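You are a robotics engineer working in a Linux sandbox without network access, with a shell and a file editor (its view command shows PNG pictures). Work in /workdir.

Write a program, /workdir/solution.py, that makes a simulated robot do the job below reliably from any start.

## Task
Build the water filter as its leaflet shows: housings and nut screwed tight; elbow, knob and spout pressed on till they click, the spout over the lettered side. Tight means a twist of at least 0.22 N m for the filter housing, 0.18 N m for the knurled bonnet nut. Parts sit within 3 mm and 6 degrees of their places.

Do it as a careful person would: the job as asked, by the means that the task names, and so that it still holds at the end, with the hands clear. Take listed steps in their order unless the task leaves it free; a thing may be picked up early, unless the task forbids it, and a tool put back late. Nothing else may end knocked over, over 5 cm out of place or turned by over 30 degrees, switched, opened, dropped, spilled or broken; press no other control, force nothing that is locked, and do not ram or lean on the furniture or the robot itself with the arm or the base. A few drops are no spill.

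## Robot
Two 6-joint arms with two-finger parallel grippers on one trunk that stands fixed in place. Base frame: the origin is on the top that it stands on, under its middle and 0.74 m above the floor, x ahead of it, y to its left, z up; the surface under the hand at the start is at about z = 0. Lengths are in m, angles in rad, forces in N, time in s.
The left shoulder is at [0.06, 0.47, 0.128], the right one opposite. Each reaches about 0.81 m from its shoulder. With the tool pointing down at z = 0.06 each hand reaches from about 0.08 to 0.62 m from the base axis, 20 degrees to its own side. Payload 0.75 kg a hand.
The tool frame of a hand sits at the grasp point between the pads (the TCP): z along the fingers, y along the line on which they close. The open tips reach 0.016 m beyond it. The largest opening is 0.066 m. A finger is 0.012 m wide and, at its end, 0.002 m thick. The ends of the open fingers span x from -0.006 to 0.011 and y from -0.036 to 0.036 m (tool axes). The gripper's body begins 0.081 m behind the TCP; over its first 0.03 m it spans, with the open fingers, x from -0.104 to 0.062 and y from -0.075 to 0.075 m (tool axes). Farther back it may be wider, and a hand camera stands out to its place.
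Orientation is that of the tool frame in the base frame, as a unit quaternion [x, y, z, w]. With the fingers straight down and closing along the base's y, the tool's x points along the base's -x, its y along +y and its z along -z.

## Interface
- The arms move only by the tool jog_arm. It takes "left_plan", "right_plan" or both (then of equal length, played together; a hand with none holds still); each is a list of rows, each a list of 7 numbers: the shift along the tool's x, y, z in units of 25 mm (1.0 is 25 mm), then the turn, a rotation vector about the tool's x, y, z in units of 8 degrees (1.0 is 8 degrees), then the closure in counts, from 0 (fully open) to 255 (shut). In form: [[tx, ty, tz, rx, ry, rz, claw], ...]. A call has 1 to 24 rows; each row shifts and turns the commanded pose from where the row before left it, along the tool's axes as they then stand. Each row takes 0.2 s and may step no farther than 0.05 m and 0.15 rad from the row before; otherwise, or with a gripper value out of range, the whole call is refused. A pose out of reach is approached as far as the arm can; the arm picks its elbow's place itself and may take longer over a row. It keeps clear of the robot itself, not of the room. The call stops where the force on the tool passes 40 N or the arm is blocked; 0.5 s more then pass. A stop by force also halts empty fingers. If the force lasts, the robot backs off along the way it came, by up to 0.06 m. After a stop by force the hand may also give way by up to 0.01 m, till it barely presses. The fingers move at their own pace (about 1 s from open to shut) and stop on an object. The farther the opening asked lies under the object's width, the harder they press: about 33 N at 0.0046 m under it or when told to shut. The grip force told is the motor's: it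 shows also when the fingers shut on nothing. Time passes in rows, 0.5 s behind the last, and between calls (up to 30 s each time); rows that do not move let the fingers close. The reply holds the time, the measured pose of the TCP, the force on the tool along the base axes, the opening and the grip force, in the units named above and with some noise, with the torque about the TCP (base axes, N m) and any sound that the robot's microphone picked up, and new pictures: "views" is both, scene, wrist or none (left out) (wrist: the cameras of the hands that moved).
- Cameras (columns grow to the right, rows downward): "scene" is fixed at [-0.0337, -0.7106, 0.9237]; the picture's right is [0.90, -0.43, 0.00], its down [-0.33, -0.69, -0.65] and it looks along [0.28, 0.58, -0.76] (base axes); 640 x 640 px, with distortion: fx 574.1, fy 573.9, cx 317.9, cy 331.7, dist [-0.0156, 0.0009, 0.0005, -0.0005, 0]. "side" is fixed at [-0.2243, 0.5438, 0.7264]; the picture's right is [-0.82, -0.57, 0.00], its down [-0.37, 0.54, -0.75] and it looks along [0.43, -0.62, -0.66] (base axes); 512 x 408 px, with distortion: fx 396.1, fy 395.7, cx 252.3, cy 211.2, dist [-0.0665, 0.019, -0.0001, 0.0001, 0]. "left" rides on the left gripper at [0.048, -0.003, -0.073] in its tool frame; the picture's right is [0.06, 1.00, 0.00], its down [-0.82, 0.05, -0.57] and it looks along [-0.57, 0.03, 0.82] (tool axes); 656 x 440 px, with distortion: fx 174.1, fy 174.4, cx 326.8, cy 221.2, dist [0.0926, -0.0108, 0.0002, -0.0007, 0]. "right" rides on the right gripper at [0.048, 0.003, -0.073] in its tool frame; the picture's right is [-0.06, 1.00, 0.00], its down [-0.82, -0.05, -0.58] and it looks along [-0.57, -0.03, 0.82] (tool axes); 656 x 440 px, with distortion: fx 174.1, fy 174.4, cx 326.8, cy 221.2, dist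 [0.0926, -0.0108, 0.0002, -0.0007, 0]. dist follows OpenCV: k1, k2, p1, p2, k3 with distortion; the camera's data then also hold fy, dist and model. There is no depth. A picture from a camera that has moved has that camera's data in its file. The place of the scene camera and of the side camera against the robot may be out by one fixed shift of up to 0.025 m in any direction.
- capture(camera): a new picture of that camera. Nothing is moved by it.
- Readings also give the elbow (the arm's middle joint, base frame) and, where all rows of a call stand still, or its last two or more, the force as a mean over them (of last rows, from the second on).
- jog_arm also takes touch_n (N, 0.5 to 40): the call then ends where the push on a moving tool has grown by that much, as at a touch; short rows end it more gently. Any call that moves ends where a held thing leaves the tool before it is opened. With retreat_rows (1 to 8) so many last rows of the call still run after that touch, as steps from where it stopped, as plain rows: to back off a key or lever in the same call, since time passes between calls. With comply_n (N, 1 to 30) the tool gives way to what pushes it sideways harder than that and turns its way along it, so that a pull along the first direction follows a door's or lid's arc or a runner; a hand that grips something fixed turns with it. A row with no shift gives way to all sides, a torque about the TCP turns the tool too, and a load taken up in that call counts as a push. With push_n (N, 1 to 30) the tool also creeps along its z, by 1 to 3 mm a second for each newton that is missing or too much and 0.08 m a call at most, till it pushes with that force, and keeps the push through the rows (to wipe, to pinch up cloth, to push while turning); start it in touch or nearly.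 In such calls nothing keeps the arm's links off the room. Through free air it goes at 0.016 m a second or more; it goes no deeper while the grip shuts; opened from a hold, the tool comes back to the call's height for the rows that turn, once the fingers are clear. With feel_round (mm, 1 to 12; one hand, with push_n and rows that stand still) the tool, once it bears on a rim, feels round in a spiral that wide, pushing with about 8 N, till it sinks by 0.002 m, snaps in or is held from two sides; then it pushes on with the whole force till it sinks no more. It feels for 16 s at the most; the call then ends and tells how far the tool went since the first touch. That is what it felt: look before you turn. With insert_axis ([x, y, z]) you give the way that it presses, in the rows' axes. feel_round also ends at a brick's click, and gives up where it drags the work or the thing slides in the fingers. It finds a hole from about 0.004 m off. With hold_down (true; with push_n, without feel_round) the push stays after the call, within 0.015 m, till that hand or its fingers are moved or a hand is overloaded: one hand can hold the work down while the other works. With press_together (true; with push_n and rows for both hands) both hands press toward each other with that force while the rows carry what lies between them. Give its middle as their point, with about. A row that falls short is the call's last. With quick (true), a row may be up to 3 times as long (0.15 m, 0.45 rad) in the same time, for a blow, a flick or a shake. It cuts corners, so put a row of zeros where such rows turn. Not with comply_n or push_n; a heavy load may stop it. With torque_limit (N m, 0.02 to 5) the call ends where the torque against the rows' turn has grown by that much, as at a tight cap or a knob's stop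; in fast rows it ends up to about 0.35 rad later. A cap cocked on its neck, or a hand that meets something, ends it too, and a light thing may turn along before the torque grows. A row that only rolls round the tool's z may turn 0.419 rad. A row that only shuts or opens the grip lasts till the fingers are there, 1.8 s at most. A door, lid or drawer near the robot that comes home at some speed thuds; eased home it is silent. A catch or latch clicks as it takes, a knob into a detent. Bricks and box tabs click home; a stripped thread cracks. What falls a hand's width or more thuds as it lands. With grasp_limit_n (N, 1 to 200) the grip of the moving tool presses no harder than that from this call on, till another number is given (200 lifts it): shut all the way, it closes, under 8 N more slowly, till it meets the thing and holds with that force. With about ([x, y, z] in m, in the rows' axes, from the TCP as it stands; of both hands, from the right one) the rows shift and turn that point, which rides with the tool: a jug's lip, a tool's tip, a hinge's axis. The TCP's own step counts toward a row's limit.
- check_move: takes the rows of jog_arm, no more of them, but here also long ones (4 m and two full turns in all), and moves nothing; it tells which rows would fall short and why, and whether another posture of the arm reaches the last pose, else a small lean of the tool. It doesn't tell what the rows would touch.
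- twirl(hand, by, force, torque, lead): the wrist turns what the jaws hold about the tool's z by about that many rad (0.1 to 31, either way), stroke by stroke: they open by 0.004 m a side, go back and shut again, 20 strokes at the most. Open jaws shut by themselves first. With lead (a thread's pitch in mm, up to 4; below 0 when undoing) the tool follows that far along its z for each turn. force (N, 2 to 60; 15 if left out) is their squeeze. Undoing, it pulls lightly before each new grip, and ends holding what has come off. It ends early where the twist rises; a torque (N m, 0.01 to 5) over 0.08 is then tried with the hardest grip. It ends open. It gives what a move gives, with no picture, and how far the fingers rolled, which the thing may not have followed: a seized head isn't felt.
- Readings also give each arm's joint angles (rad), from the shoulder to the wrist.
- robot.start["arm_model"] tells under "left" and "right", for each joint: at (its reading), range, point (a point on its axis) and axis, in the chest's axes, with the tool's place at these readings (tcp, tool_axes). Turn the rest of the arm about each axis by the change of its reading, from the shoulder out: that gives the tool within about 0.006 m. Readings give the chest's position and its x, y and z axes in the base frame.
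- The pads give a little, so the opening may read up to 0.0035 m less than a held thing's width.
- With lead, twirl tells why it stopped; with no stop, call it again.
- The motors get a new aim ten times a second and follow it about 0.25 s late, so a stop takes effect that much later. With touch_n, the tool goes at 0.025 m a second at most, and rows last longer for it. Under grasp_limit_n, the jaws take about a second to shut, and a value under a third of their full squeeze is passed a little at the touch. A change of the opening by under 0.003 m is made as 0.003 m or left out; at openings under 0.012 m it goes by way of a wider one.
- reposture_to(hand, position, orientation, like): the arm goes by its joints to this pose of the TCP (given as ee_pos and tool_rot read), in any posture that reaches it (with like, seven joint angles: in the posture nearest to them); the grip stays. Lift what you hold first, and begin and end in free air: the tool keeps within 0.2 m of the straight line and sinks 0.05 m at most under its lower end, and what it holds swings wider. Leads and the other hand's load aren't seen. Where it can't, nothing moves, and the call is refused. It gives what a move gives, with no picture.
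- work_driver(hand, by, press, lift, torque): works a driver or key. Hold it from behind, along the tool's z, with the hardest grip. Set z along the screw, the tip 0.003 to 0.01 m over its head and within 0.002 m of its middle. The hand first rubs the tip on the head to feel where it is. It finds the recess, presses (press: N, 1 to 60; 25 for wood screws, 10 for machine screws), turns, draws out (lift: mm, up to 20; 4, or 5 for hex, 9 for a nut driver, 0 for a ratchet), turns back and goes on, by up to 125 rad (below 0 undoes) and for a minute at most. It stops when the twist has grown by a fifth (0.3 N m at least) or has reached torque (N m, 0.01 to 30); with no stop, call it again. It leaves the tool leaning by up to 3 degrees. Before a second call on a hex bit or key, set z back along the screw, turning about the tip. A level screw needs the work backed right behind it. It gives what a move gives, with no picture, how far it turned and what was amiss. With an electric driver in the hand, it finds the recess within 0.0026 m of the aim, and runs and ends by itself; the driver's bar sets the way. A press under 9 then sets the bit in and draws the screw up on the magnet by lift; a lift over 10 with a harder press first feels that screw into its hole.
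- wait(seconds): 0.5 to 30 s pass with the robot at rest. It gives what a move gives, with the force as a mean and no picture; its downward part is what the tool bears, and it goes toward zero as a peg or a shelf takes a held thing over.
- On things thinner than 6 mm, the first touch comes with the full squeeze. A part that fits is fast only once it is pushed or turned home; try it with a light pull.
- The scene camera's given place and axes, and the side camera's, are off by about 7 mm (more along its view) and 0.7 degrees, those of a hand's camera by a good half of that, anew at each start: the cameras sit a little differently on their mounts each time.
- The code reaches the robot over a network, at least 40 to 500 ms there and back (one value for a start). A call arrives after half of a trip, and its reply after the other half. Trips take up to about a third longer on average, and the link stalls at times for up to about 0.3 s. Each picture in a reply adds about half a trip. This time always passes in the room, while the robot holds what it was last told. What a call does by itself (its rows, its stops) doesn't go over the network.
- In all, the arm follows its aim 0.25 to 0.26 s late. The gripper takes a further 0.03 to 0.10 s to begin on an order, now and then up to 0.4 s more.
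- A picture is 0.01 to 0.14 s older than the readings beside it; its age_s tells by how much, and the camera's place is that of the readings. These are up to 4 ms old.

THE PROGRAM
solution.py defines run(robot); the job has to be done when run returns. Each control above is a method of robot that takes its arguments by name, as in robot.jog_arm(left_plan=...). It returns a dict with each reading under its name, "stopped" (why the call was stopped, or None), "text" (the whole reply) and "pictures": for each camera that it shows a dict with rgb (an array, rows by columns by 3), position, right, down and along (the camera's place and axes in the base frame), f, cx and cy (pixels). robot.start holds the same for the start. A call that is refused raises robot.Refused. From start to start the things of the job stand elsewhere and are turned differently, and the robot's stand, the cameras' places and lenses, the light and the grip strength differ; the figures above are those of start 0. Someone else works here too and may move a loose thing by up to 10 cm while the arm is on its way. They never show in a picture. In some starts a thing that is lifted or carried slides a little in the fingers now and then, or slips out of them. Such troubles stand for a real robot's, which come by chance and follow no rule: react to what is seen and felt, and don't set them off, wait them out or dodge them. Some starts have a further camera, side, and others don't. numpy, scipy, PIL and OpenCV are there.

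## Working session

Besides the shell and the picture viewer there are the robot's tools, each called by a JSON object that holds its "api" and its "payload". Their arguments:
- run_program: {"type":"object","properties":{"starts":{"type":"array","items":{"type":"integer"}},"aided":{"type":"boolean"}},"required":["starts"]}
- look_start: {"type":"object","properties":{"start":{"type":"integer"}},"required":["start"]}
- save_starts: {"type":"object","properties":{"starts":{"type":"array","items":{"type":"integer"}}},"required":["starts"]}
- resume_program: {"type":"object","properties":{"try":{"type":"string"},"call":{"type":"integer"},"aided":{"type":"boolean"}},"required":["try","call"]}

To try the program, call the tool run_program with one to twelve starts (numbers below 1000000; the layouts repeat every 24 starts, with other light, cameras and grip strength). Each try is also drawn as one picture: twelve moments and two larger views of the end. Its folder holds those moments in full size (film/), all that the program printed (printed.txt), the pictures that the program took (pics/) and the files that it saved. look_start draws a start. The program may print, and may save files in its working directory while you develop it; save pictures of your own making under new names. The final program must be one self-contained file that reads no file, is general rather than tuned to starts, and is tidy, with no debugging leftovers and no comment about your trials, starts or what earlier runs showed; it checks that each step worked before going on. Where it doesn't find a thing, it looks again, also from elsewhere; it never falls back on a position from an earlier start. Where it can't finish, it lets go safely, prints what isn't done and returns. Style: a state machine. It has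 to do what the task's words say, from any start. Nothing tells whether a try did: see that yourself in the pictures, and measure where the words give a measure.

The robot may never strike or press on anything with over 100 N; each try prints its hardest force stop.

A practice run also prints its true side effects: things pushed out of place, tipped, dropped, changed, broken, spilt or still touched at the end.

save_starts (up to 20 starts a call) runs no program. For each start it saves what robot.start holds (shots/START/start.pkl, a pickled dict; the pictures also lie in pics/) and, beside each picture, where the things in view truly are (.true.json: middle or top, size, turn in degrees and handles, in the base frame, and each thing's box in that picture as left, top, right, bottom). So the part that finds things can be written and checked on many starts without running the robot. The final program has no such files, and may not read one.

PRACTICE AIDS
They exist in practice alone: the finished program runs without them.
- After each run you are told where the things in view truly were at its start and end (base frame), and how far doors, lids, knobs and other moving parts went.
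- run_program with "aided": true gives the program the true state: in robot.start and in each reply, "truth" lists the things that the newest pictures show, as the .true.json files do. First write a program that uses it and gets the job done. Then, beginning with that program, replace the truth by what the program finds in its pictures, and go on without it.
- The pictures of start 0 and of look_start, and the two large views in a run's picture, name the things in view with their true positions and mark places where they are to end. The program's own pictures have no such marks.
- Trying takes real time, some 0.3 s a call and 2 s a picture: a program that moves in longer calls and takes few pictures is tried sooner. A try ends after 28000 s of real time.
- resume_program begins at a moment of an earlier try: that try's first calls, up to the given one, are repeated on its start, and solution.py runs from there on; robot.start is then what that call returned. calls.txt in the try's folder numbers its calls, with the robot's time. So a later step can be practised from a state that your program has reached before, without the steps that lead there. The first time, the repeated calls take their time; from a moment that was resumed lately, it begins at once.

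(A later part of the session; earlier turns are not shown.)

```bash
cd /workdir && cat src/i_job.py
```

```text
# ------------------------------------------------------------------ the job

PATIENCE = 9    # mishaps in one step, after which the job is given up
AWKWARD = 45    # the cost over which a plan is no good
SNUG = 0.16     # N m: a twist that shows a thread to be run down
LEANS = np.array([0, -10, 10, -20, 20, -30]) * DEG
ALL_LEANS = np.arange(-150, 151, 7.5) * DEG


class Job:
    """The state machine: each state is a method that gives the next one."""

    def __init__(self, robot):
        self.robot = robot
        self.arms = [Arm(robot, "left"), Arm(robot, "right")]
        self.base = Thing("base")
        self.todo = [(step, Thing(step.kind)) for step in STEPS]
        self.room = Room(self.arms, [Thing("robot", pose()), Thing("leaflet"), self.base, Thing("rack")]
                         + [part for _, part in self.todo])
        self.views = []      # those from the lookouts, till the arms are calibrated
        self.fitted = {}     # the parts that are in, with their places in the base's axes
        self.lost = {}       # the parts to look for, with their last places
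        self.flaws = []      # what has gone wrong for good
        self.mishaps = 0
        self.step = self.part = self.plan = self.arm = None
        self.held = None     # the part's pose in the tool's axes, as measured
        self.sketch = None   # its outline as it looked when the fingers shut
        self.offset = np.zeros(3)    # how far the seat is seen to lie off its station

    def run(self):
        state = self.look_around
        state = resumed(self) or state  #D
        while state:
            try:
                checkpoint(self, state)  #D
                state = state()
            except (Trouble, self.robot.Refused, ValueError) as trouble:
                print(f"{self.step.kind if self.step else 'start'}, {state.__name__}: {trouble}"[:90])
                note("TROUBLE", traceback.format_exc() if isinstance(trouble, ValueError) else trouble)  #D
                self.mishaps += 1
                hopeless = self.mishaps - PATIENCE - 3
                state = self.recover if hopeless < 0 else self.abandon if hopeless == 0 else None
        undone = self.flaws + [step.kind for step, _ in self.todo]
        print("Not done: " + ", ".join(undone) if undone else "The filter is built.")

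    # ---- what is where

    def target(self, height, angle=None):
        """The place of the part over its station."""
        station = pose([self.step.station * MM, 0, height * MM])
        return self.base.place @ station @ spun(self.plan.turn if angle is None else angle)

    def height(self, point):
        return carry(self.arm.tool(), point)[2] / MM - self.base.place[2, 3] / MM

    def askew(self):
        """How far the held part points off its direction, if it has one."""
        if self.held is None or self.part.shape.round or self.plan.rest is not None:
            return 0.0
        return heading(inverse(self.base.place) @ self.arm.tool() @ self.held)

    def stack(self):
        """The parts that are in at this step's station, from the bottom up."""
        return [part for part, seat in self.fitted.items() if abs(seat[0, 3] / MM - self.step.station) < 5]

    def clicked(self):
        return any("snap" in arm.heard for arm in self.arms)

    def place_base(self, place):
        self.base.place = place
        for part, seat in self.fitted.items():
            part.place = place @ seat

    def place_in_base(self, place):
        self.part.place, self.fitted[self.part] = place, inverse(self.base.place) @ place

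    def lose(self, part):
        self.fitted.pop(part, None)
        self.lost.setdefault(part, part.place)
        part.place = None

    def track_base(self, *views):
        """Measures the base anew; if it is not about where it was, looks for it farther off."""
        shape, last, others = self.base.shape, self.base.place, self.room.around(self.base)
        slack = (4, 4, 1, 0.15, 0.15, 2)
        turned = [raised(last, up * MM) @ spun(angle * DEG) for angle in range(-2, 3) for up in (-1.5, 1.5)]
        starts = [last] + [start for _, start in slide(views, shape, turned, grid(8 * MM, 1.33 * MM), others)[:3]]
        place = max((fit(views, shape, last, slack, others, start=start)[0] for start in starts),
                    key=lambda place: likeness(views, shape, place, others=others)[0] - 3 * norm((place - last)[:3, 3]))
        note("base moved", np.round(to_twist(inverse(last) @ place) / MM, 1), likeness(views, shape, place, others=others))  #D
        if likeness(views, shape, place, others=others)[0] > 0.2:
            return self.place_base(place)
        _, start = slide(views, shape, [last @ spun(a * DEG) for a in range(-45, 46, 3)], grid(0.12, 6 * MM), blur=3.0)[0]
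        place, _ = fit(views, shape, start, slack, reaches=(6, 4, 3, 2, 2))
        if likeness(views, shape, place)[0] > 0.3:
            self.place_base(place)
        raise Trouble("the base is not where it was")

    def watch(self, view):
        """Sees that the tall loose parts which the view shows are still in their places."""
        for _, part in self.todo[1:]:
            others = self.room.around(part)
            if part.place is not None and part.shape.radius > 0.04 and visibility(view, part.middle(), others) > 0.7:
                score, _ = slide([view], part.shape, [part.place], grid(12 * MM, 2 * MM), others)[0]
                note("watch", part.kind, round(score, 2))  #D
                if score < 0.13:
                    self.lose(part)
                    raise Trouble(f"a {part.kind} has been moved")

    def close_ups(self, part):
        views = self.room.circle(part.middle(), 0.06 + 1.3 * part.shape.radius)
        for view in views: snap(self, view, "close", part)  #D
        return views

    def study(self, part, guesses):
        """Looks at the guessed places from close by and puts the part where it is seen best, if anywhere."""
        found = [(0.28 if part.shape.colours else 0.34, None)]
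        for part.place in guesses:
            views = self.close_ups(part)
            if views:
                found = ranked(found + [identify(views, part, self.room.around(part))])
            if found[0][0] > 0.4:
                break
        part.place = found[0][1]
        note("STUDY", part.kind, round(found[0][0], 2), part.place is not None and (np.round(part.middle() / MM), round(tilt(part.place) / DEG)))  #D
        if part.place is not None and views: snap(self, views[-1], "studied", part)  #D
        return part.place is not None

    def measure(self, closely):
        """Where the part is seen at its station: that place, its likeness there and that in its seat."""
        step, part = self.step, self.part
        self.place_in_base(self.target(step.seat))
        self.arm.set_opening(OPENING)
        views = closely and self.close_ups(part) or [self.arm.look()]
        self.track_base(*views)
        seat, others = part.place, self.room.around(part)
        places = [raised(seat, up * MM) @ spun(angle * DEG) for up in np.arange(0, step.entry - step.seat + 3, 1.5)
                  for angle in ([0] if part.shape.round else range(-180, 180, 4))]
        if not part.shape.round:    # it may lean while it is loose
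            _, start = slide(views, part.shape, places, grid(0, MM), others, 2.0)[0]
            places = [start @ pose(axes=turn((tip + Z * angle) * DEG)) for tip in grid(6, 1.5) for angle in (-4, 0, 4)]
        _, start = slide(views, part.shape, places, grid(0.7 * MM, 0.7 * MM), others)[0]
        place, _ = fit(views, part.shape, start, (0.7, 0.7, 10, 1, 1, 10), others)
        score, seated = (likeness(views, part.shape, each, others=others)[0] for each in (place, seat))
        note("INSPECT", step.kind, round(score, 2), np.round(to_twist(inverse(seat) @ place) / np.repeat([MM, DEG], 3), 1), "at seat", round(seated, 2)); snap(self, views[-1], "after")  #D
        if score < 0.22 and not closely:
            return self.measure(True)
        return place, score, seated

    # ---- planning

    def takes(self, grips, leans):
        """The ways in which an arm can take the part."""
        part = self.part
        for arm, grip, lean in product(self.arms, grips, leans):
            gap = min((grip.width + 18) * MM, OPENING)
            for spin in np.array(grip.spins) * DEG:
                hold = grip.tool(spin, lean)
                cost = self.room.effort(arm, part.place @ hold, 0.035, gap, part)
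                cost += 3 * abs(np.sin(spin)) * (part.kind == "gasket")    # its rest leaves room at the sides
                if cost < AWKWARD and fits_hand(part.shape, hold, gap):
                    yield Plan(cost, arm, grip, spin, lean)

    def seatings(self, takes):
        """Completes each take with the best way into the seat."""
        bottom = max(self.step.seat, self.step.lowest)

        @lru_cache(None)
        def effort(arm, grip, spin, lean):
            end = self.target(bottom, 0) @ grip.tool(spin, lean)
            cost = self.room.effort(arm, end, (self.step.clear + 14 - bottom) * MM, (grip.width + 6) * MM, self.part)
            return cost + abs(lean / DEG - grip.lean) / 12 - abs(end[:3, 1] @ self.base.place[:3, 0])

        for take in takes:
            spins = np.array(take.grip.spins) * DEG if self.part.shape.round else [take.spin]
            cost, spin = min((effort(take.arm, take.grip, spin, take.lean), spin) for spin in spins)
            yield replace(take, cost=take.cost + cost, turn=spin - take.spin)

    def set_downs(self, takes):
        """Completes the best takes with a free spot where the part is stood up or, if it has a peg, laid handily."""
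        part, shape = self.part, self.part.shape
        spots = list(self.room.free_spots(part, part.middle(), self.target(0, 0)[:3, 3]))
        for take in sorted(takes, key=lambda take: take.cost + abs(take.lean) / (8 * DEG))[:12]:
            gap, plans = (take.grip.width + 12) * MM, []
            leans = {np.clip(take.lean + side * 90 * DEG * bool(shape.peg), -most, most)
                     for side in (-1, 1) for most in np.arange(22.5, 61, 7.5) * DEG}
            for (rank, spot), yaw, lean in product(enumerate(spots), np.arange(0, 360, 45) * DEG, leans):
                rest = pose(axes=pointing(yaw, lean) @ take.hold()[:3, :3].T) @ pose(-shape.middle)
                rest = pose(spot - Z * carry(rest, shape.hull)[:, 2].min()) @ rest
                cost = take.cost + rank / 2 + self.room.effort(take.arm, rest @ take.hold(), 0.035, gap, part)
                if shape.peg:
                    again = rest @ take.grip.tool(take.spin, np.clip(take.lean, -45 * DEG, 45 * DEG))
                    cost += 10 * abs(rest[2, 2]) + min(self.room.effort(take.arm, again, 0.035, gap, part), 12)
                else:
                    cost += min(tilt(rest) / (2 * DEG), 8 + tilt(rest) / (8 * DEG))
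                plans.append(replace(take, cost=cost, rest=rest))
            yield min(plans, key=lambda plan: plan.cost)

    def adopt(self, plans, most):
        """Takes up the best plan that the robot's body allows; after mishaps, chance has a say."""
        chance, best = np.random.default_rng(self.mishaps), None
        plans = [replace(plan, cost=plan.cost + max(self.mishaps - 1, 0) * chance.random()) for plan in plans]
        for plan in sorted(plans, key=lambda plan: plan.cost):
            if plan.cost < most:
                self.use(plan.arm)
                end = self.target(self.step.entry, plan.turn) if plan.rest is None else plan.rest
                leeway = min(plan.arm.leeway(place @ plan.hold()) for place in (self.part.place, end))
                cost = plan.cost + 15 * ramp(leeway, 14 * MM, 2 * MM) ** 2
                if leeway and cost < most:
                    most, best = cost, plan
                    note("PLAN", self.step.kind, plan.arm.name, round(cost, 1), "leeway", leeway / MM, "tips", plan.grip.tips, "lean", round(plan.lean / DEG), "yaws", round(heading(-self.part.place @ plan.hold()) / DEG), round(heading(-end @ plan.hold()) / DEG), "rest", plan.rest is not None and (np.round(end[:3, 3] / MM), round(tilt(end) / DEG)))  #D
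        if best:
            self.plan = best
            self.use(best.arm)
        return best

    def sweep(self):
        """The arm, the lean and the run of the hand's turns that give the best stroke on a thread."""
        grip, spins, sweeps = self.plan.grip, np.arange(720, 0, -7.5) * DEG, []
        for arm, lean in product(self.arms, np.array([0, 15, -15, 20, -20, 25, -25, 30, -30, 35, -35]) * DEG):
            tools = [self.part.place @ grip.tool(spin, lean) for spin in spins[:48]]
            way = [arm.joints_for(tool) for tool in tools]
            free = self.room.clearance(arm, way, (grip.width + 10) * MM, self.stack(), alone=True)
            good = np.tile((free > 8 * MM) & [arm.reaches(tool) for tool in tools], 2)
            for first, last in np.flatnonzero(np.diff(np.r_[False, good, False])).reshape(-1, 2):
                strain = max(ramp(arm.overreach(tool), -0.1, 0) for tool in (tools * 2)[first:last])
                merit = min(last - first, 14) - abs(lean) / (4 * DEG) - 2 * strain
                sweeps.append((merit, arm, lean, spins[first:last][:40]))
        return max(sweeps, key=lambda sweep: sweep[0])[1:]

    # ---- motions

    def use(self, arm):
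        self.arm = arm
        self.room.make_way(arm)

    def hover(self, tool, gap):
        """Takes the empty hand to a pose and looks."""
        self.arm.set_opening(gap * MM)
        return self.room.travel(self.arm, tool, rest=1, look=True)

    def carry_to(self, place):
        """Takes the held part to a place and looks."""
        load = carry(self.held, self.part.shape.hull[::2])
        return self.room.travel(self.arm, place @ inverse(self.held), [self.part], load, rest=1, look=True)

    def headroom(self, tool):
        """How far the tool has to rise for its fingertips to pass over the part."""
        return carry(self.part.place, self.part.shape.hull)[:, 2].max() - carry(tool, Z * FINGERTIP)[2]

    def lift(self):
        """Lifts the held part, and all the way out if it is at its station."""
        foot, rise = self.held[:3, 3], 0.03
        if norm((carry(self.arm.tool(), foot) - self.target(0)[:3, 3])[:2]) < 0.03:
            rise = max((self.step.clear + 15 - self.height(foot)) * MM, 5 * MM)
        self.arm.move(self.arm.above(self.arm.tool(), rise))

    def let_go(self):
        self.arm.set_opening(self.arm.gap + 9 * MM)
        self.held = None
        self.arm.follow([self.arm.joints], push=0.1, rest=1)

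    def withdraw(self):
        """Takes the open fingers up off the part, first backing out from under it if it overhangs them."""
        arm, start, ways = self.arm, self.arm.tool(), []
        for back in (0, 0.015, 0.03):
            corner = start @ pose(-Z * back)
            end = arm.above(corner, max(self.headroom(corner) + 0.015, 0.025))
            way = arm.line(start, corner, 8 * MM) * bool(back) + arm.line(corner, end, 8 * MM)
< truncated lines 270-419 >
...that is not done."""
        if not self.todo or self.mishaps >= PATIENCE:
            return self.finish
        if self.base.place is None:
            return self.look_around
        self.step, self.part = step, part = self.todo[0]
        if part.place is None:
            self.lose(part)
        if self.lost:
            return self.search
        *aside, height = (inverse(self.target(0, 0)) @ part.place)[:3, 3] / MM
        pressed = (step.press or step.clicks) and self.mishaps < 3
        highest = step.entry + 3 if step.torque else step.caught + 1 if pressed else step.seat + 3
        if self.plan and norm(aside) < 4 and tilt(part.place) < 10 * DEG and height < highest:
            self.plan = replace(self.plan, grip=GRIPS[step.kind][0]) if step.torque else self.plan
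            self.place_in_base(self.target(max(height, step.seat)))
            return self.fasten
        return self.choose_grip if part.shape.round else self.scrutinise

    def search(self):
        """Looks for a lost part from high over its last place, in its seat, then from all the lookouts."""
        part = max(self.lost, key=lambda part: part.shape.radius)
        last = self.lost.pop(part)
        if last is not None:
            views = self.room.circle(last[:3, 3] * [1, 1, 0], 0.2, TALLEST)
            if self.study(part, guesses(views, part, self.room.around()) + [last]):
                return self.choose
        if part is self.part and self.plan and self.mishaps % 3:
            part.place, score, _ = self.measure(True)
            del self.fitted[part]
            if score > (0.13 if self.step.hidden else 0.3):
                return self.choose
            part.place = None
        views = self.room.tour()
        self.track_base(*best_views(views, self.base.middle(), []))
        if not self.study(part, guesses(views, part, self.room.around())) and part is self.part:
            raise Trouble("it is nowhere to be seen")
        return self.choose

    def scrutinise(self):
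        """Measures from close by how the part stands or lies."""
        last = self.part.place
        if not self.study(self.part, [last]):
            self.part.place = last
            raise Trouble("it is not where it was")
        return self.choose_grip

    def choose_grip(self):
        """Picks the arm and the grip; a part that cannot go straight to its seat is first put elsewhere."""
        grips, peg, standing = GRIPS[self.step.kind], self.part.shape.peg, tilt(self.part.place) < 15 * DEG
        if standing and self.adopt(self.seatings(self.takes(grips[:1], LEANS)), AWKWARD / 2):
            return self.approach
        takes = list(self.takes(grips if standing or peg else grips[1:] or grips, ALL_LEANS))
        direct = [take for take in takes if peg or take.grip is grips[0]]
        if self.adopt(self.seatings(direct), AWKWARD) or self.adopt(self.set_downs(takes), 1.5 * AWKWARD):
            return self.approach
        raise Trouble("no hand can take it where it is")

    def approach(self):
        """Comes down round the part, measuring it on the way."""
        arm, part, grip, hold = self.arm, self.part, self.plan.grip, self.plan.hold()
        rise, others = max(self.headroom(part.place @ hold) + 0.02, 0.035), self.room.around(part)
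        slack = (5, 5, 0.4, 0.1, 0.1, 0.1) if part.shape.round and tilt(part.place) < DEG else (5, 5, 0.4, 0.5, 0.5, 3)
        view = self.hover(arm.above(part.place @ hold, rise), grip.width + 26)
        _, start = slide([view], part.shape, [part.place], grid(12 * MM, MM), others)[0]
        place, _ = fit([view], part.shape, part.place, slack, others, start=start)
        note("part moved", np.round(to_twist(inverse(part.place) @ place) / MM, 1), likeness([view], part.shape, place, others=others))  #D
        part.place = place
        snap(self, view, "hover")  #D
        if likeness([view], part.shape, place, others=others)[0] < 0.22:
            raise Trouble("it is not where it was")
        if not self.mishaps:
            self.watch(view)
        arm.set_opening((grip.width + (9 if part.kind == "gasket" else 16)) * MM)
        arm.move(arm.above(part.place @ hold, rise - 0.01))
        arm.follow([arm.nearest(arm.above(part.place @ hold, up)) for up in np.arange(8 * MM, rise - 0.012, 8 * MM)[::-1]])
        self.creep(Z * FINGERTIP, carry(part.place @ hold, Z * FINGERTIP))
        view = arm.look()
        part.place, _ = fit([view], part.shape, place, slack, others)
        note("part moved", np.round(to_twist(inverse(place) @ part.place) / MM, 1), likeness([view], part.shape, part.place, others=others)); snap(self, view, "at")  #D
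        if likeness([view], part.shape, part.place, others=others)[0] < 0.12:
            raise Trouble("it is not between the fingers")
        if self.creep(Z * FINGERTIP, carry(part.place @ hold, Z * FINGERTIP)) > 5 * MM:
            raise Trouble("the hand does not get there")
        return self.grasp

    def grasp(self):
        """Shuts the fingers, notes how the part sits in them and lifts it."""
        arm, part = self.arm, self.part
        arm.set_opening(0)
        view = arm.send([], rest=2, look=True, grasp_limit_n=self.step.squeeze)
        note("gap", arm.gap)  #D
        if not self.plan.grip.fills(arm.gap):
            raise Trouble("the fingers did not close on it")
        self.held = inverse(arm.tool()) @ part.place
        note("pinch", np.round(carry(self.held @ self.plan.hold(), PINCH) / MM, 1), "gap", arm.gap)  #D
        self.held[1, 3] -= carry(self.held @ self.plan.hold(), PINCH)[1]
        if part.kind == "gasket":
            turns = [Y * a + Z * b for a in range(-15, 16, 5) for b in range(-12, 13, 3)]
            self.held = self.swung(view, part.shape, turns, grid(2 * MM, MM, X, Z), (3, 0.4, 3, 2, 8, 6))[1]
        part.place = arm.tool() @ self.held
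        self.sketch = sketch(view, part.shape, part.place)
        snap(self, view, "shut")  #D
        if part in self.fitted and self.plan.rest is None:
            return self.push_home
        self.fitted.pop(part, None)
        self.lift()
        return self.bring if self.plan.rest is None else self.set_down

    def set_down(self):
        """Puts the held part on a free spot of the table."""
        arm, rest, hull = self.arm, self.plan.rest, self.part.shape.hull
        view = self.carry_to(raised(rest, 0.025))
        if self.plan.grip.fills(view.gap):
            self.check_hold(view)
        snap(self, view, "down")  #D
        arm.move(raised(rest, 9 * MM) @ inverse(self.held), 4 * MM)
        self.sink(carry(self.held, hull[carry(rest, hull)[:, 2].argmin()]), -6, 2)
        self.part.place = arm.tool() @ self.held
        self.let_go()
        self.withdraw()
        self.mishaps += 1
        self.lose(self.part)
        return self.choose

    def bring(self):
        """Carries the part over its seat and measures both once more."""
        arm, step = self.arm, self.step
        view = self.carry_to(self.target(step.clear + 22))
        self.check_hold(view)
        self.track_base(view)
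        snap(self, view, "over")  #D
        self.offset = np.zeros(3)
        if step.kind == "stopper":    # the cartridge under it has play on its spigot
            host = self.stack()[-1]
            seen = fit([view], host.shape, host.place, (1.5, 1.5, 0.3, 0.3, 0.3, 0.1), self.room.around(host))[0]
            self.offset = carry(seen - host.place, Z * 0.085) * [1, 1, 0]
            note("host", self.offset / MM)  #D
        arm.move(self.target(step.clear + 11) @ inverse(self.held), 4 * MM)
        if step.clear > step.entry:
            self.creep(self.held[:3, 3], self.target(step.clear + 2)[:3, 3])
            arm.move(self.target(min(step.entry + 11, step.clear)) @ inverse(self.held))
        view = arm.look()
        self.check_hold(view)
        self.track_base(view)
        snap(self, view, "near")  #D
        return self.insert

    def insert(self):
        """Feels the part into the mouth of its seat and pushes it down."""
        step, foot = self.step, self.held[:3, 3]
        centre = line = self.target(step.entry + 2)[:3, 3] + self.offset
        self.creep(foot, centre)
        while self.sink(foot, step.caught - 0.6, 2, line) > step.caught and not self.clicked():
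            self.peck(foot, centre)
            line = None
        if not self.clicked() and self.check_hold(self.arm.look()) > 3.5 * MM:
            raise Trouble("it has given way in the fingers")
        off = carry(self.arm.tool(), foot) - centre
        if norm(off[:2]) > 3 * MM:    # it has tipped: the mouth holds its foot while the hand rights it
            self.arm.nudge(foot, unit(off[:2]) * 2 * MM - off[:2], [0], push=1)
        if self.part.shape.round:
            self.sink(foot, step.lowest or step.seat - 6, step.force)
        else:    # it cannot be turned once it has clicked, so it is left loose till its direction has been seen
            self.rock(step.seat + 4.5)
        note("  end", np.round(self.height(foot), 1), self.arm.force, self.arm.torque)  #D
        return self.release

    def push_home(self):
        """Turns the part that stands loose in its seat to point the right way, then pushes it till it clicks."""
        self.held = inverse(self.arm.tool()) @ self.base.place @ self.fitted.pop(self.part)
        angle, centre = self.askew(), self.target(0)[:3, 3]
        self.arm.follow([self.arm.nearest(about(centre, turn(Z * -angle * share)) @ self.arm.tool())
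                         for share in np.linspace(0, 1, int(abs(angle) / 0.1) + 2)[1:]], push=0.1)
        if abs(angle) < 15 * DEG:
            self.rock(self.step.seat - 6)
        self.mishaps += not self.clicked()
        return self.release

    def release(self):
        self.place_in_base(self.target(max(self.height(self.held[:3, 3]), self.step.seat)))
        self.let_go()
        self.withdraw()
        view = self.arm.look()
        self.track_base(view)
        snap(self, view, "free")  #D
        return self.fasten

    def fasten(self):
        """Decides what the part in its seat still needs."""
        if self.step.torque:
            return self.screw
        if self.clicked():
            return self.inspect
        return self.sight if not self.part.shape.round else self.press if self.step.press else self.inspect

    def sight(self):
        """Measures which way the part points while it stands loose in its seat."""
        if self.mishaps >= PATIENCE:
            return self.finish
        place, score, _ = self.measure(True)
        if score < 0.22:
            raise Trouble("it is not seen in its seat")
        self.place_in_base(place)
        straight = abs(heading(self.fitted[self.part])) < 3 * DEG
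        return self.press if straight and self.step.press and self.mishaps % 3 == 2 else self.choose_grip

    def press(self):
        """Presses the part home, from a second side if once is not enough."""
        step, turns, height = self.step, [], np.inf
        while len(turns) < 2 and not self.clicked() and (step.clicks or height > step.seat + 2):
            reached, yaw = self.press_once(turns)
            turns, height = turns + [yaw], min(height, reached)
        if not self.clicked() and (step.clicks or abs(height - step.seat) > 4):
            raise Trouble("it does not go home")
        return self.inspect

    def screw(self):
        """Runs the part down its thread with a light grip, then tightens it degree by degree."""
        step, part, grip = self.step, self.part, self.plan.grip
        self.place_in_base(self.target((self.fitted[part][2, 3] / MM + step.seat) / 2))    # half way down its thread
        arm, lean, spins = self.sweep()
        note("SWEEP", arm.name, lean / DEG, len(spins))  #D
        self.use(arm)
        holds, twist = [grip.tool(spin, lean) for spin in spins], 0
        self.track_base(self.hover(raised(part.place @ holds[0], 0.03), grip.width + 12))
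        arm.move(raised(part.place @ holds[0], 6 * MM))
        for _ in range(int(5 * 2 * np.pi / np.ptp(spins)) + 2):
            if twist < SNUG:
                twist = self.stroke(np.array_split(spins[1:], len(spins) // 7 + 1), lean, 20, SNUG)
            else:
                twist = self.stroke(spins[0] - np.arange(1, 11)[:, None] * DEG, lean, 200, step.torque + 0.2)
                if twist > step.torque + 0.08:
                    arm.move(raised(arm.tool(), 0.04))
                    return self.inspect
            reached = np.argmin([norm(to_twist(inverse(part.place @ hold) @ arm.tool())) for hold in holds])
            back = [arm.nearest(raised(part.place @ hold, 4 * MM)) for hold in holds[reached::-1]]
            self.track_base(arm.follow(back, rest=1, look=True))
        raise Trouble("it does not get tight")

    def inspect(self):
        """Sees that the part is down in its seat and points the right way."""
        step, part = self.step, self.part
        place, score, seated = self.measure(not part.shape.round or step.hidden or self.mishaps)
        if score < 0.2 and not step.hidden and not self.clicked():
            raise Trouble("it is not seen in its seat")
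        sure = score > max(0.25, 1.3 * seated)
        if sure and (place - part.place)[2, 3] > 5 * MM and not step.press and not self.clicked():
            raise Trouble("it is not down in its seat")
        if not part.shape.round and abs(heading(inverse(part.place) @ place)) > 6 * DEG:
            self.flaws.append(f"the {step.kind} does not point the right way")
        self.todo.pop(0)
        self.plan, self.mishaps = None, 0
        for arm in self.arms:
            arm.heard = ""
        return self.choose

    def recover(self):
        """After a mishap: tries again with a part that is still held, else draws back and looks for it."""
        if self.held is not None:
            self.arm.send([], rest=2)
            self.part.place = self.arm.tool() @ self.held
            if self.clicked():
                return self.release
            if self.arm.gap > 2.5 * MM:
                self.lift()
                firm = self.plan.grip.fills(self.arm.gap) and self.plan.rest is None
                if firm and self.mishaps % 4 and self.mishaps < PATIENCE:
                    return self.bring
                self.plan = next(self.set_downs([self.plan]))
                return self.set_down
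        for self.arm in sorted(self.arms, key=lambda arm: arm is self.arm):
            self.let_go()
            self.arm.rise()
        if self.part:
            self.lose(self.part)
        return self.choose

    def finish(self):
        for arm in sorted(self.arms, key=lambda arm: arm.tool()[2, 3]):
            self.room.park(arm)

    def abandon(self):
        """The last resort when even drawing back fails."""
        for arm in self.arms:
            arm.set_opening(OPENING)
            arm.send([], rest=1)


def run(robot):
    Job(robot).run()
```

```bash
cd /workdir && sed -n 262,425p src/i_job.py
```

```text
    def withdraw(self):
        """Takes the open fingers up off the part, first backing out from under it if it overhangs them."""
        arm, start, ways = self.arm, self.arm.tool(), []
        for back in (0, 0.015, 0.03):
            corner = start @ pose(-Z * back)
            end = arm.above(corner, max(self.headroom(corner) + 0.015, 0.025))
            way = arm.line(start, corner, 8 * MM) * bool(back) + arm.line(corner, end, 8 * MM)
            ways.append((np.minimum(self.room.clearance(arm, way, arm.gap), -2 * MM).min() - back / 10, way))
        arm.follow(ways[0][1] if self.part.shape.round else ranked(ways)[0][1])
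        arm.set_opening(OPENING)

    def creep(self, point, goal):
        """Lowers a point of the tool onto the goal by small steps that mend the aim; gives how far off it ends."""
        for _ in range(6):
            error = goal - carry(self.arm.tool(), point)
            note("  creep", np.round(error / MM, 1))  #D
            if error[2] > -1.2 * MM and norm(error[:2]) < 1.5 * MM:
                break
            self.arm.nudge(point, np.clip(error[:2], -0.01, 0.01), [np.clip(-0.9 * error[2], 0, 6 * MM)])
        return norm(goal - carry(self.arm.tool(), point))

    def sink(self, point, bottom, force, line=None):
        """Lowers a point of the tool till it is that low, something snaps or the push has grown to the force.

        It is steered along the upright line through the given point, if there is one.
        """
        arm, push, stalled = self.arm, 0.1, False
        for _ in range(30):
            before = self.height(point)
            note("  sink", np.round(carry(inverse(self.target(0, 0)) @ arm.tool(), point) / MM, 1), push, arm.force, arm.torque)  #D
            push += 4 * stalled
            if before < bottom + 0.3 or self.clicked() or stalled and (push > 1.5 * force or arm.force[2] > force):
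                break
            stride = 0.4 if stalled else min(before - bottom + 0.3, 2.5 if force < 10 else 4)
            aside = np.zeros(2) if line is None else (line - carry(arm.tool(), point))[:2]
            try:
                arm.nudge(point, aside * (not stalled), [stride * MM], spin=np.clip(-self.askew(), -DEG, DEG), push=push)
            except Blocked:
                return before
            stalled = before - self.height(point) < 0.6
        return self.height(point)

    def rock(self, bottom):
        """Pushes the held part till it is that low or clicks, from a little to each side if it jams."""
        foot, centre = self.held[:3, 3], self.target(0)[:3, 3]
        for aside in np.array([0 * X, X, Y, -X, -Y, 0 * X]) * 2.5 * MM:
            if self.sink(foot, bottom, self.step.force) < bottom + 1.5 or self.clicked():
                return
            self.arm.nudge(foot, (centre + aside - carry(self.arm.tool(), foot))[:2], [0, 0], push=2)
        raise Trouble("it jams")

    def peck(self, foot, centre):
        """Hops the part from where it bears on the rim to the next likeliest spot, till it sinks."""
        arm, start = self.arm, self.arm.joints
        first = landed = carry(arm.tool(), foot)
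        ahead, across, _ = turn(Z * heading(arm.tool())).T
        error = np.clip(self.height(foot) - self.step.entry, -2, 2) * MM    # it lies along the camera's line of sight
        shifts, lag = grid(4.5 * MM, 0.25 * MM), np.zeros(2)
        spots, odds = centre + ahead * error * 0.7 + shifts, np.exp(-np.hypot(shifts @ ahead, 1.5 * shifts @ across) / MM)
        for index in range(24):
            odds *= 1 - 0.95 * np.exp(-(norm((spots - landed)[:, :2]) / (1.1 * MM)) ** 2)
            spot = spots[odds.argmax()]
            arm.nudge(foot, (spot - first)[:2] + lag, np.array([-2, -3.5, -1, 1, 2.5]) * MM, start, push=0.1)
            landed = carry(arm.tool(), foot)
            note("  peck", *[np.round(carry(inverse(self.target(0, 0)), p) / MM, 1) for p in (spot, landed)], arm.force)  #D
            if first[2] - landed[2] > MM:
                return
            lag = np.clip(lag + (spot - landed)[:2] / min(index + 1.3, 3), -4 * MM, 4 * MM)
        raise Trouble("it does not go in")

    def swung(self, view, shape, turns, shifts, slack):
        """Fits the held part anew, trying it turned and shifted in the fingers; gives the gain and its pose there."""
        tool, still = view.tool(), np.zeros((1, 3))
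        place, pinch = tool @ self.held, tool @ pose(PINCH)
        whole = match(view, shape, place, still)[1, 0]

        def merit(moved):
            edges, length = match(view, shape, moved, still)[:2, 0]
            change = to_twist(inverse(pinch) @ moved @ inverse(place) @ pinch) / np.repeat([MM, DEG], 3)
            return edges / (max(length, whole) + 5) - 0.04 * norm(change / slack)

        turned = [pinch @ pose(axes=turn(vector * DEG)) @ inverse(pinch) @ place for vector in turns]
        starts = sorted((start for _, start in slide([view], shape, turned, shifts @ tool[:3, :3].T)), key=merit)
        best = max((fit([view], shape, place, slack, frame=pinch, start=start)[0] for start in starts[-3:]), key=merit)
        note("hold", np.round(to_twist(inverse(pinch) @ best @ inverse(place) @ pinch) / np.repeat([MM, DEG], 3), 1), np.round([merit(place), merit(best)], 2), "gap", view.gap)  #D
        return merit(best) - merit(place), inverse(tool) @ best

    def check_hold(self, view):
        """Sees whether the part has slid in the fingers; gives how far its foot has gone."""
        if not self.plan.grip.fills(view.gap):
            raise Trouble("it is no longer held as it was taken")
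        turns, shifts, before = np.outer(range(-24, 25, 2), Y), np.outer(range(-6, 11), Z * MM), self.held
        gain, held = self.swung(view, self.sketch, turns, shifts, (1.5, 0.4, 4, 1, 8, 1.5))
        if gain > 0.05:
            note("SLID")  #D
            self.held = held
        self.part.place = view.tool() @ self.held
        return norm((self.held - before)[:3, 3])

    def press_once(self, avoid):
        """Presses on the part with the fingertips; gives the height at which it sits and the hand's turn."""
        step, (gap, top) = self.step, self.step.press
        face, choices = carry(self.part.place, Z * top * MM), []
        for arm, lean, yaw in product(self.arms, LEANS, np.arange(0, 360, 30) * DEG):
            point = np.array([(3.5 - 6 * np.sign(lean) * (gap > 0)) * MM, 0, FINGERTIP])    # where the tips touch
            tool = pose(face, pointing(yaw, lean)) @ pose(-point)
            cost = abs(lean) / (5 * DEG) + sum(4 * np.cos(yaw - other) ** 2 for other in avoid) + (arm is not self.arm)
            choices.append((cost + self.room.effort(arm, raised(tool, -0.01), 0.03, gap * MM, self.part), arm, tool, point))
        cost, arm, tool, point = min(choices, key=lambda choice: choice[0])
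        note("PRESS", arm.name, round(cost, 1), round(np.arcsin(tool[2, 0]) / DEG))  #D
        self.use(arm)
        self.track_base(self.hover(raised(tool, 0.018), gap))
        face = carry(self.part.place, Z * top * MM)
        arm.move(pose(face + Z * 8 * MM, tool[:3, :3]) @ pose(-point), 4 * MM)
        self.creep(point, face + Z * 2 * MM)
        height = self.sink(point, step.seat + top - 5, 30, face) - top
        note("  pressed", round(height, 1), arm.force)  #D
        arm.move(raised(arm.tool(), 0.025))
        return height, heading(tool)

    def twist(self, spins, lean):
        """Turns the gripped part on its axis, bearing down lightly; gives the twist at the end."""
        arm, tools = self.arm, [self.part.place @ self.plan.grip.tool(spin, lean) for spin in spins]
        level = carry(arm.tool() - tools[0], PINCH)[2]
        arm.follow([arm.nearest(raised(tool, level)) for tool in tools], push=3)
        note("  turn", round(spins[-1] / DEG), np.round(carry(inverse(self.target(0, 0)) @ arm.tool(), PINCH) / MM, 1), "T", round(-arm.torque @ arm.tool()[:3, 2], 2), arm.force, arm.gap, arm.squeeze)  #D
        return -arm.torque @ arm.tool()[:3, 2]

    def stroke(self, stages, lean, squeeze, limit):
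        """Grips, turns by stages till the twist reaches the limit and lets go; gives the greatest twist."""
        arm, most = self.arm, 0
        self.creep(PINCH, carry(self.part.place @ self.plan.grip.tool(stages[0][0], lean), PINCH))
        arm.set_opening(0)
        arm.send([], rest=1, grasp_limit_n=squeeze)
        if not self.plan.grip.fills(arm.gap):
            raise Trouble("the fingers did not close on it")
        for spins in stages:
            most = max(most, self.twist(spins, lean))
            if most > limit:
                break
        self.let_go()
        return most

    # ---- states

    def look_around(self):
        """Calibrates the arms and finds the things."""
        self.views += self.room.tour()
        self.place_base(calibrate(self.arms, self.views))
        note("errors", *[np.round(arm.errors / MM, 1) for arm in self.arms], to_twist(self.base.place))  #D
        survey(self.room, self.views)
        self.lost = {part: None for _, part in self.todo if part.place is None}
        self.views, self.mishaps = [], 0
        return self.choose

    def choose(self):
        """Decides what comes next for the first step that is not done."""
        if not self.todo or self.mishaps >= PATIENCE:
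            return self.finish
        if self.base.place is None:
            return self.look_around
        self.step, self.part = step, part = self.todo[0]
        if part.place is None:
```

```bash
cd /workdir && cat src/d_arm.py src/h_steps.py
```

```text
# -------------------------------------------------------------------- arms

UPPER_ARM, FOREARM, HAND = np.array([0.05955, 0, 0.3]), 0.3, 0.19973
STRETCH = 0.597                                            # the farthest the wrist is sent from the shoulder
LOWEST = np.array([-3.0, -1.75, 0.25, -1.46, -1.8, -3.02])
HIGHEST = np.array([3.0, 1.2, 3.03, 1.46, 2.17, 3.02])
STEERING = np.array([0.25, 0, 0, 1, 1, 0])                 # each joint's share in small sideways steps
LEARNING = np.array([0.3, 0.4, 0.4, 0.2, 0.25, 0.25])      # how much of a joint's miss goes into the next aim
STIFFNESS = np.array([120, 265, 260, 100, 100, 20])        # N m per rad
ERROR_SPREAD = np.array([25, 20, 20, 45, 40, 60, 3, 3, 7, 7, 7, 7, 3, 3, 2, 4, 4, 4]) * 0.001
OPENING = 0.066
FINGERTIP = 0.016
PINCH = np.array([0.002, 0, 0.013])                        # where the pads bear, in the tool's axes
EYE = np.array([0.048, 0, -0.073])                         # the hand's camera


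class Trouble(Exception):
    """A step did not go as planned."""


class Blocked(Trouble):
    """The tool met more force than the robot allows."""


class Arm:
    """One arm: its kinematics, the errors of its readings and its moves."""

    def __init__(self, robot, name):
        self.robot, self.name = robot, name
        self.side = 1 if name == "left" else -1
        self.shoulder = np.array([0.06, 0.47 * self.side, 0.128])
        self.errors = np.zeros(18)    # joint offsets, twist of the camera's mount, twist of the stand
        self.balance = np.ones(3, np.float32)    # gains that undo the camera's colour cast
        self.joints = np.ones(6)
        self.read(robot.start)
        self.aim = raised(self.forward(self.joints), 6.5 * MM)    # the commanded pose, under which the arm hangs
        if norm(to_twist(inverse(self.aim) @ pose(axes=pointing(0)))[3:]) < 3 * DEG:
            self.aim[:3, :3] = pointing(0)
        self.trim = np.zeros(6)       # what the last moves have shown the aim to lack
        self.short = False            # whether the last move fell short of its aim
        self.claw = 0.0
        self.heard = ""

    def read(self, reply):
        axes = Rotation.from_quat(reply[self.name + "_tool_rot"]).as_matrix()
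        self.joints = self.backward(pose(reply[self.name + "_ee_pos"], axes))
        self.gap = reply[self.name + "_finger_gap"]
        self.squeeze = reply[self.name + "_finger_force"]
        self.force = np.array(reply[self.name + "_wrist_force"])
        self.torque = np.array(reply[self.name + "_wrist_torque"])

    def links(self, joints):
        """Elbow, wrist and tool pose for these joint angles, as the readings have them."""
        axes = turn(Z * joints[0]) @ turn(Y * joints[1])
        elbow = self.shoulder + axes @ UPPER_ARM
        axes = axes @ turn(Y * joints[2])
        wrist = elbow + axes[:, 2] * FOREARM
        axes = axes @ turn(Z * joints[3]) @ turn(Y * joints[4]) @ turn(Z * joints[5])
        return elbow, wrist, pose(wrist + axes[:, 2] * HAND, axes)

    def forward(self, joints):
        return self.links(joints)[2]

    def backward(self, tool):
        """The joint angles of a tool pose, as the readings have it."""
        wrist = tool[:3, 3] - tool[:3, 2] * HAND - self.shoulder
        upper, crook = norm(UPPER_ARM), np.arctan2(UPPER_ARM[0], UPPER_ARM[2])
        bend = np.arccos(np.clip((wrist @ wrist - upper ** 2 - FOREARM ** 2) / (2 * upper * FOREARM), -1, 1))
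        waist = np.arctan2(wrist[1], wrist[0])
        lift = (np.arctan2(norm(wrist[:2]), wrist[2]) - crook
                - np.arctan2(FOREARM * np.sin(bend), upper + FOREARM * np.cos(bend)))
        rest = (turn(Z * waist) @ turn(Y * (lift + bend + crook))).T @ tool[:3, :3]
        sign = np.copysign(1, rest[0, 2] + 0.1 * abs(rest[1, 2]) * np.sign(self.joints[4]))    # of the wrist's bend
        return np.array([waist, lift, bend + crook, np.arctan2(sign * rest[1, 2], sign * rest[0, 2]),
                         sign * np.arccos(np.clip(rest[2, 2], -1, 1)),
                         np.arctan2(sign * rest[2, 1], -sign * rest[2, 0])])

    def tool(self, joints=None):
        """Where the tool truly is at these readings."""
        joints = self.joints if joints is None else joints
        return from_twist(self.errors[12:]) @ self.forward(joints + self.errors[:6])

    def overreach(self, tool):
        return norm(tool[:3, 3] - tool[:3, 2] * HAND - self.shoulder) - STRETCH

    def crowding(self, joints):
        """How far the hand reaches into the space that the robot keeps free round its shoulder."""
        points = carry(self.forward(joints), np.outer((0, -0.05, -0.1), Z))
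        return ((0.127, 0.136, 0.136) - norm(points - self.shoulder + Z * 0.058)).max()

    def joints_for(self, tool):
        joints = self.backward(inverse(from_twist(self.errors[12:])) @ tool) - self.errors[:6]
        joints[5] = wrap(joints[5])
        return joints

    def reaches(self, tool):
        joints = self.joints_for(tool)
        return self.overreach(tool) <= 0 and (joints >= LOWEST).all() and (joints <= HIGHEST).all()

    def nearest(self, tool):
        """Joint angles for the pose; where it is out of reach, for one nearer the shoulder."""
        inward = unit((self.shoulder - tool[:3, 3]) * [1, 1, 0])
        for _ in range(30):
            if self.overreach(tool) <= 0:
                break
            tool = pose(inward * (self.overreach(tool) + 0.2 * MM)) @ tool
        return np.clip(self.joints_for(tool), LOWEST, HIGHEST)

    def line(self, start, end, step):
        """Joint angles along the straight way between two tool poses."""
        twist = to_twist(inverse(start) @ end)
        count = int(max(norm(twist[:3]) / step, norm(twist[3:]) / 0.1)) + 1
        return [self.nearest(start @ from_twist(twist * (k + 1) / count)) for k in range(count)]

    def between(self, start, end, pace=1.0):
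        """Joint angles from one posture to another, a row's length apart."""
        count = 1
        while True:
            way = list(np.linspace(start, end, count + 1))
            tools = [self.forward(joints) for joints in way]
            steps = np.array([to_twist(inverse(a) @ b) for a, b in zip(tools, tools[1:])])
            excess = max(norm(steps[:, :3]).max() / 0.03, norm(steps[:, 3:]).max() / 0.115) / pace
            if excess <= 1:
                return way[1:]
            count = max(count + 1, int(count * excess))

    def rows(self, aims):
        """The plan that leads from the commanded pose through these."""
        steps = [to_twist(inverse(a) @ b) / np.repeat([0.025, 8 * DEG], 3) for a, b in zip([self.aim] + aims, aims)]
        return {self.name + "_plan": [step.tolist() + [self.claw] for step in steps]}

    def above(self, tool, height):
        """The pose that much higher; close by the shoulder it also draws back from that, across the grip."""
        outward, across = (tool[:3, 3] - self.shoulder) * [1, 1, 0], np.cross(tool[:3, 1], Z)
        back = across @ unit(outward) * np.clip(0.138 - norm(outward), 0, 0.7 * height)
        return pose(Z * height + across * back) @ tool

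    def barred(self, way):
        """Asks the robot which postures of the way its own body rules out; gives their numbers."""
        answer = self.robot.check_move(**self.rows([self.forward(q - self.softness(q)[0]) for q in way]))["text"]
        if "short" in answer: note("CHECK", answer[:140])  #D
        return [int(row) for row in re.findall(r"\d+", answer.split("(")[0])]

    def leeway(self, tool):
        """How far the hand could go on from the pose toward the arm's foot; 0 if it cannot come down to it."""
        inward = unit(self.shoulder * [1, 1, 0] - carry(tool, Z * -0.06))
        way = list(np.linspace(self.joints, self.nearest(self.above(tool, 0.12)), 8))
        way += [self.nearest(self.above(tool, height)) for height in (0.06, 0.035, 0.015)]
        probes = [self.nearest(pose(inward * shift * MM) @ tool) for shift in range(2, 17, 2)]
        passed = min([row - len(way) - 1 for row in self.barred(way + probes) if row > 8] + [len(probes)])
        return max(passed, 0) * 2 * MM

    def send(self, aims, rest=0, look=False, **options):
        """Plays tool poses as rows; gives the view at their end if it is to look."""
        aims = list(aims) + [aims[-1] if aims else self.aim] * rest
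        while aims:
            batch, aims = aims[:24], aims[24:]
            if look and not aims:
                options["views"] = "wrist"
            reply = self.robot.jog_arm(**self.rows(batch), **options)
            self.read(reply)
            self.heard += reply.get("heard") or ""
            stopped, self.short = reply["stopped"], "out of reach" in reply["text"]
            self.aim = self.forward(self.joints) if stopped or self.short else batch[-1]
            if stopped:
                raise (Blocked if "force" in stopped else Trouble)(stopped)
            if self.short and (aims or norm(to_twist(inverse(self.aim) @ batch[-1])) > 0.08):
                raise Trouble("the arm does not get there")
        return View(reply["pictures"][self.name], self) if look else None

    def levers(self, joints, point):
        """How a point of the tool moves with each joint."""
        places = np.array([carry(self.tool(joints + step), point) for step in np.eye(7, 6) * 1e-5])
        return (places[:6] - places[6]).T / 1e-5

    def softness(self, joints):
        """How far each joint sags under the arm's weight, and how far friction holds it back."""
        elbow, wrist, tool = self.links(joints)
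        outward = turn(Z * joints[0])[:, 0]
        elbow, wrist, hand = (np.array([elbow, wrist, (wrist + tool[:3, 3]) / 2]) - self.shoulder) @ outward
        load = 0.3 * elbow + 0.2 * wrist + 0.5 * hand
        return (np.array([0, 47 * load, 22 * (hand - elbow), 0, 60 * (hand - wrist), 0]) * 0.001,
                np.array([2, 2 + 32 * abs(load), 7.2, 2, 3.8, 2.5]) * 0.001)

    def follow(self, way, push=0, in_the_open=False, **options):
        """Goes through joint angles, aiming ahead by sag, friction and a downward push in N."""
        aims, at = [], self.joints
        for joints in way:
            moving = np.sign(joints - at) * (abs(joints - at) > 0.0003)
            sag, friction = self.softness(joints)
            windup = self.levers(joints, Z * FINGERTIP)[2] * push / STIFFNESS if push else 0
            aims.append(joints - sag + moving * friction - windup + self.trim)
            at = joints
        aims = [q for a, b in zip([self.backward(self.aim)] + aims, aims) for q in self.between(a, b, 1.25)]
        view = self.send([self.forward(joints) for joints in aims], **options)
        miss = at - self.joints
        if in_the_open and abs(self.trim + miss).max() > 0.025:    # the robot's own aim has drifted from the one kept here
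            self.aim, self.trim = self.forward(aims[-1] - self.trim - miss), np.zeros(6)
        elif not push and not self.short:
            self.trim = np.clip(self.trim + LEARNING * np.clip(miss, -0.015, 0.015), -0.025, 0.025)
        return view

    def move(self, tool, step=8 * MM, **options):
        return self.follow(self.line(self.tool(), tool, step), **options)

    def nudge(self, point, aside, depths, start=None, spin=0.0, **options):
        """Takes a point of the tool through these depths, steering it by the wrist, whose joints stick least."""
        tool = self.forward(self.joints if start is None else start)
        tool = about(carry(tool, point), turn(Z * spin)) @ tool
        way = [self.backward(raised(tool, -depth)) for depth in depths]
        steering = STEERING * (np.linalg.pinv(self.levers(way[-1], point)[:2] * STEERING) @ aside)
        return self.follow([joints + steering for joints in way], **options)

    def set_opening(self, gap):
        """The opening that the fingers take during the next move."""
        self.claw = float(np.clip(255 * (1 - gap / OPENING), 0, 255))

    def rise(self):
        """Goes up above all that stands on the table, slanting away from the shoulder if it has to."""
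        start, self.trim = self.tool(), np.zeros(6)
        outward = unit((start[:3, 3] - self.shoulder) * [1, 1, 0])
        ways = [[self.nearest(self.above(pose(outward * slant * min(up, 0.04)) @ start, up))
                 for up in np.arange(0.01, max(0.21 - start[2, 3], 0.02), 0.015)] for slant in (0, 0.3, 1)]
        self.follow(next((way for way in ways if not self.barred(way)), ways[0]))

    def look(self):
        return self.send([], rest=1, look=True)
# -------------------------------------------------------------- the leaflet


@dataclass
class Step:
    """How one part goes in. Heights are those of its foot over the table, in MM."""

    kind: str
    station: float       # its place along the base
    clear: float         # from here down it has to go straight
    entry: float         # here it meets the mouth of its seat
    caught: float        # from here down it is surely in
    seat: float
    squeeze: float       # N
    force: float = 12    # N, with which it is set in
    lowest: float = 0    # where it is let go because the fingers cannot follow
    press: tuple = ()    # the fingers' gap and their height over its foot when they press it home
    clicks: bool = False
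    hidden: bool = False    # whether little of it shows in its seat
    torque: float = 0    # N m


@dataclass(frozen=True)
class Grip:
    """Where the fingers take a part, in MM."""

    tips: float                        # the fingertips' height over its foot
    width: float                       # between the fingers
    aside: float = 0                   # how far from its axis they meet
    spins: tuple = range(0, 360, 15)   # the turns that the hand may have on it, in degrees
    lean: float = 0                    # the hand's lean that suits it best, in degrees

    def tool(self, spin, lean):
        """The tool's pose in the part's axes."""
        axes = pointing(0, lean)
        pads = [0, self.aside * MM, (self.tips + 3 * abs(np.cos(lean)) + 6 * abs(np.sin(lean))) * MM]
        return spun(spin) @ pose(pads - axes @ PINCH, axes)

    def fills(self, gap):
        return abs(gap / MM - self.width) < 1.2 + 0.05 * self.width


@dataclass
class Plan:
    """One way to take a part and to put it in or down."""

    cost: float
    arm: Arm
    grip: Grip
    spin: float                # of the hand on the part
    lean: float
    turn: float = 0.0          # of the part in its seat
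    rest: np.ndarray = None    # where it is set down, if it cannot go straight to its seat

    def hold(self):
        return self.grip.tool(self.spin, self.lean)


STEPS = [
    Step("check valve", INLET, 54, 54, 52, 30, 12, force=5, lowest=49, hidden=True),
    Step("elbow", INLET, 54, 54, 50, 43, 30, force=26, press=(3, 35), clicks=True),
    *[Step("gasket", x, 56, 45, 47, 30, 10, force=3, lowest=44.5, press=(51, 5)) for x in (SEDIMENT, CARBON)],
    Step("sediment cartridge", SEDIMENT, 56, 56, 50, 44, 20),
    Step("carbon cartridge", CARBON, 56, 56, 50, 44, 20),
    *[Step("stopper", x, 129, 129, 127.2, 120, 25, press=(3, 22)) for x in (SEDIMENT, CARBON)],
    *[Step("housing", x, 142, 44, 42.7, 35, 33, force=8, torque=0.22) for x in (CARBON, SEDIMENT)],
    Step("valve core", TAP, 52, 52, 49, 30, 33, lowest=41.5, press=(0, 46), hidden=True),
    Step("bonnet nut", TAP, 76, 66, 51, 43.5, 33, force=6, torque=0.18),
    Step("knob", TAP, 76, 76, 73.5, 66, 30, force=26, press=(12, 23), clicks=True),
    Step("collar", OUTLET, 46, 46, 42, 30, 25, force=8),
    Step("spout", OUTLET, 46, 46, 43.3, 32, 33, force=32, clicks=True),
]
GRIPS = {    # the first one is for a part that stands, the others are for one that has fallen over
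    "check valve": [Grip(5.3, 10.7), Grip(0.5, 10.7)],
    "elbow": [Grip(17, 16.6, 0, (0, 180)), Grip(20, 32.3, 7.7, (90,)), Grip(20, 32.3, -7.7, (-90,))],
    "gasket": [Grip(0, 4.3, 26.7)],
    "sediment cartridge": [Grip(72, 32.5), Grip(36, 32.5)],
    "carbon cartridge": [Grip(72, 32.5), Grip(36, 32.5)],
    "stopper": [Grip(13.5, 12.7), Grip(4, 24.7)],
    "housing": [Grip(119, 36.6), Grip(64, 56.5)],
    "valve core": [Grip(12, 14.6), Grip(8, 14.6), Grip(1.5, 14.6)],
    "bonnet nut": [Grip(2.5, 32.8), Grip(0.5, 32.8)],
    "knob": [Grip(12, 29), Grip(10, 29)],
    "collar": [Grip(4, 33), Grip(2, 33)],
    "spout": [Grip(41, 9.9, 0, (-90, -86, -94, -82, -98), -20), Grip(21.5, 16.7), Grip(41, 9.9)],
}
```

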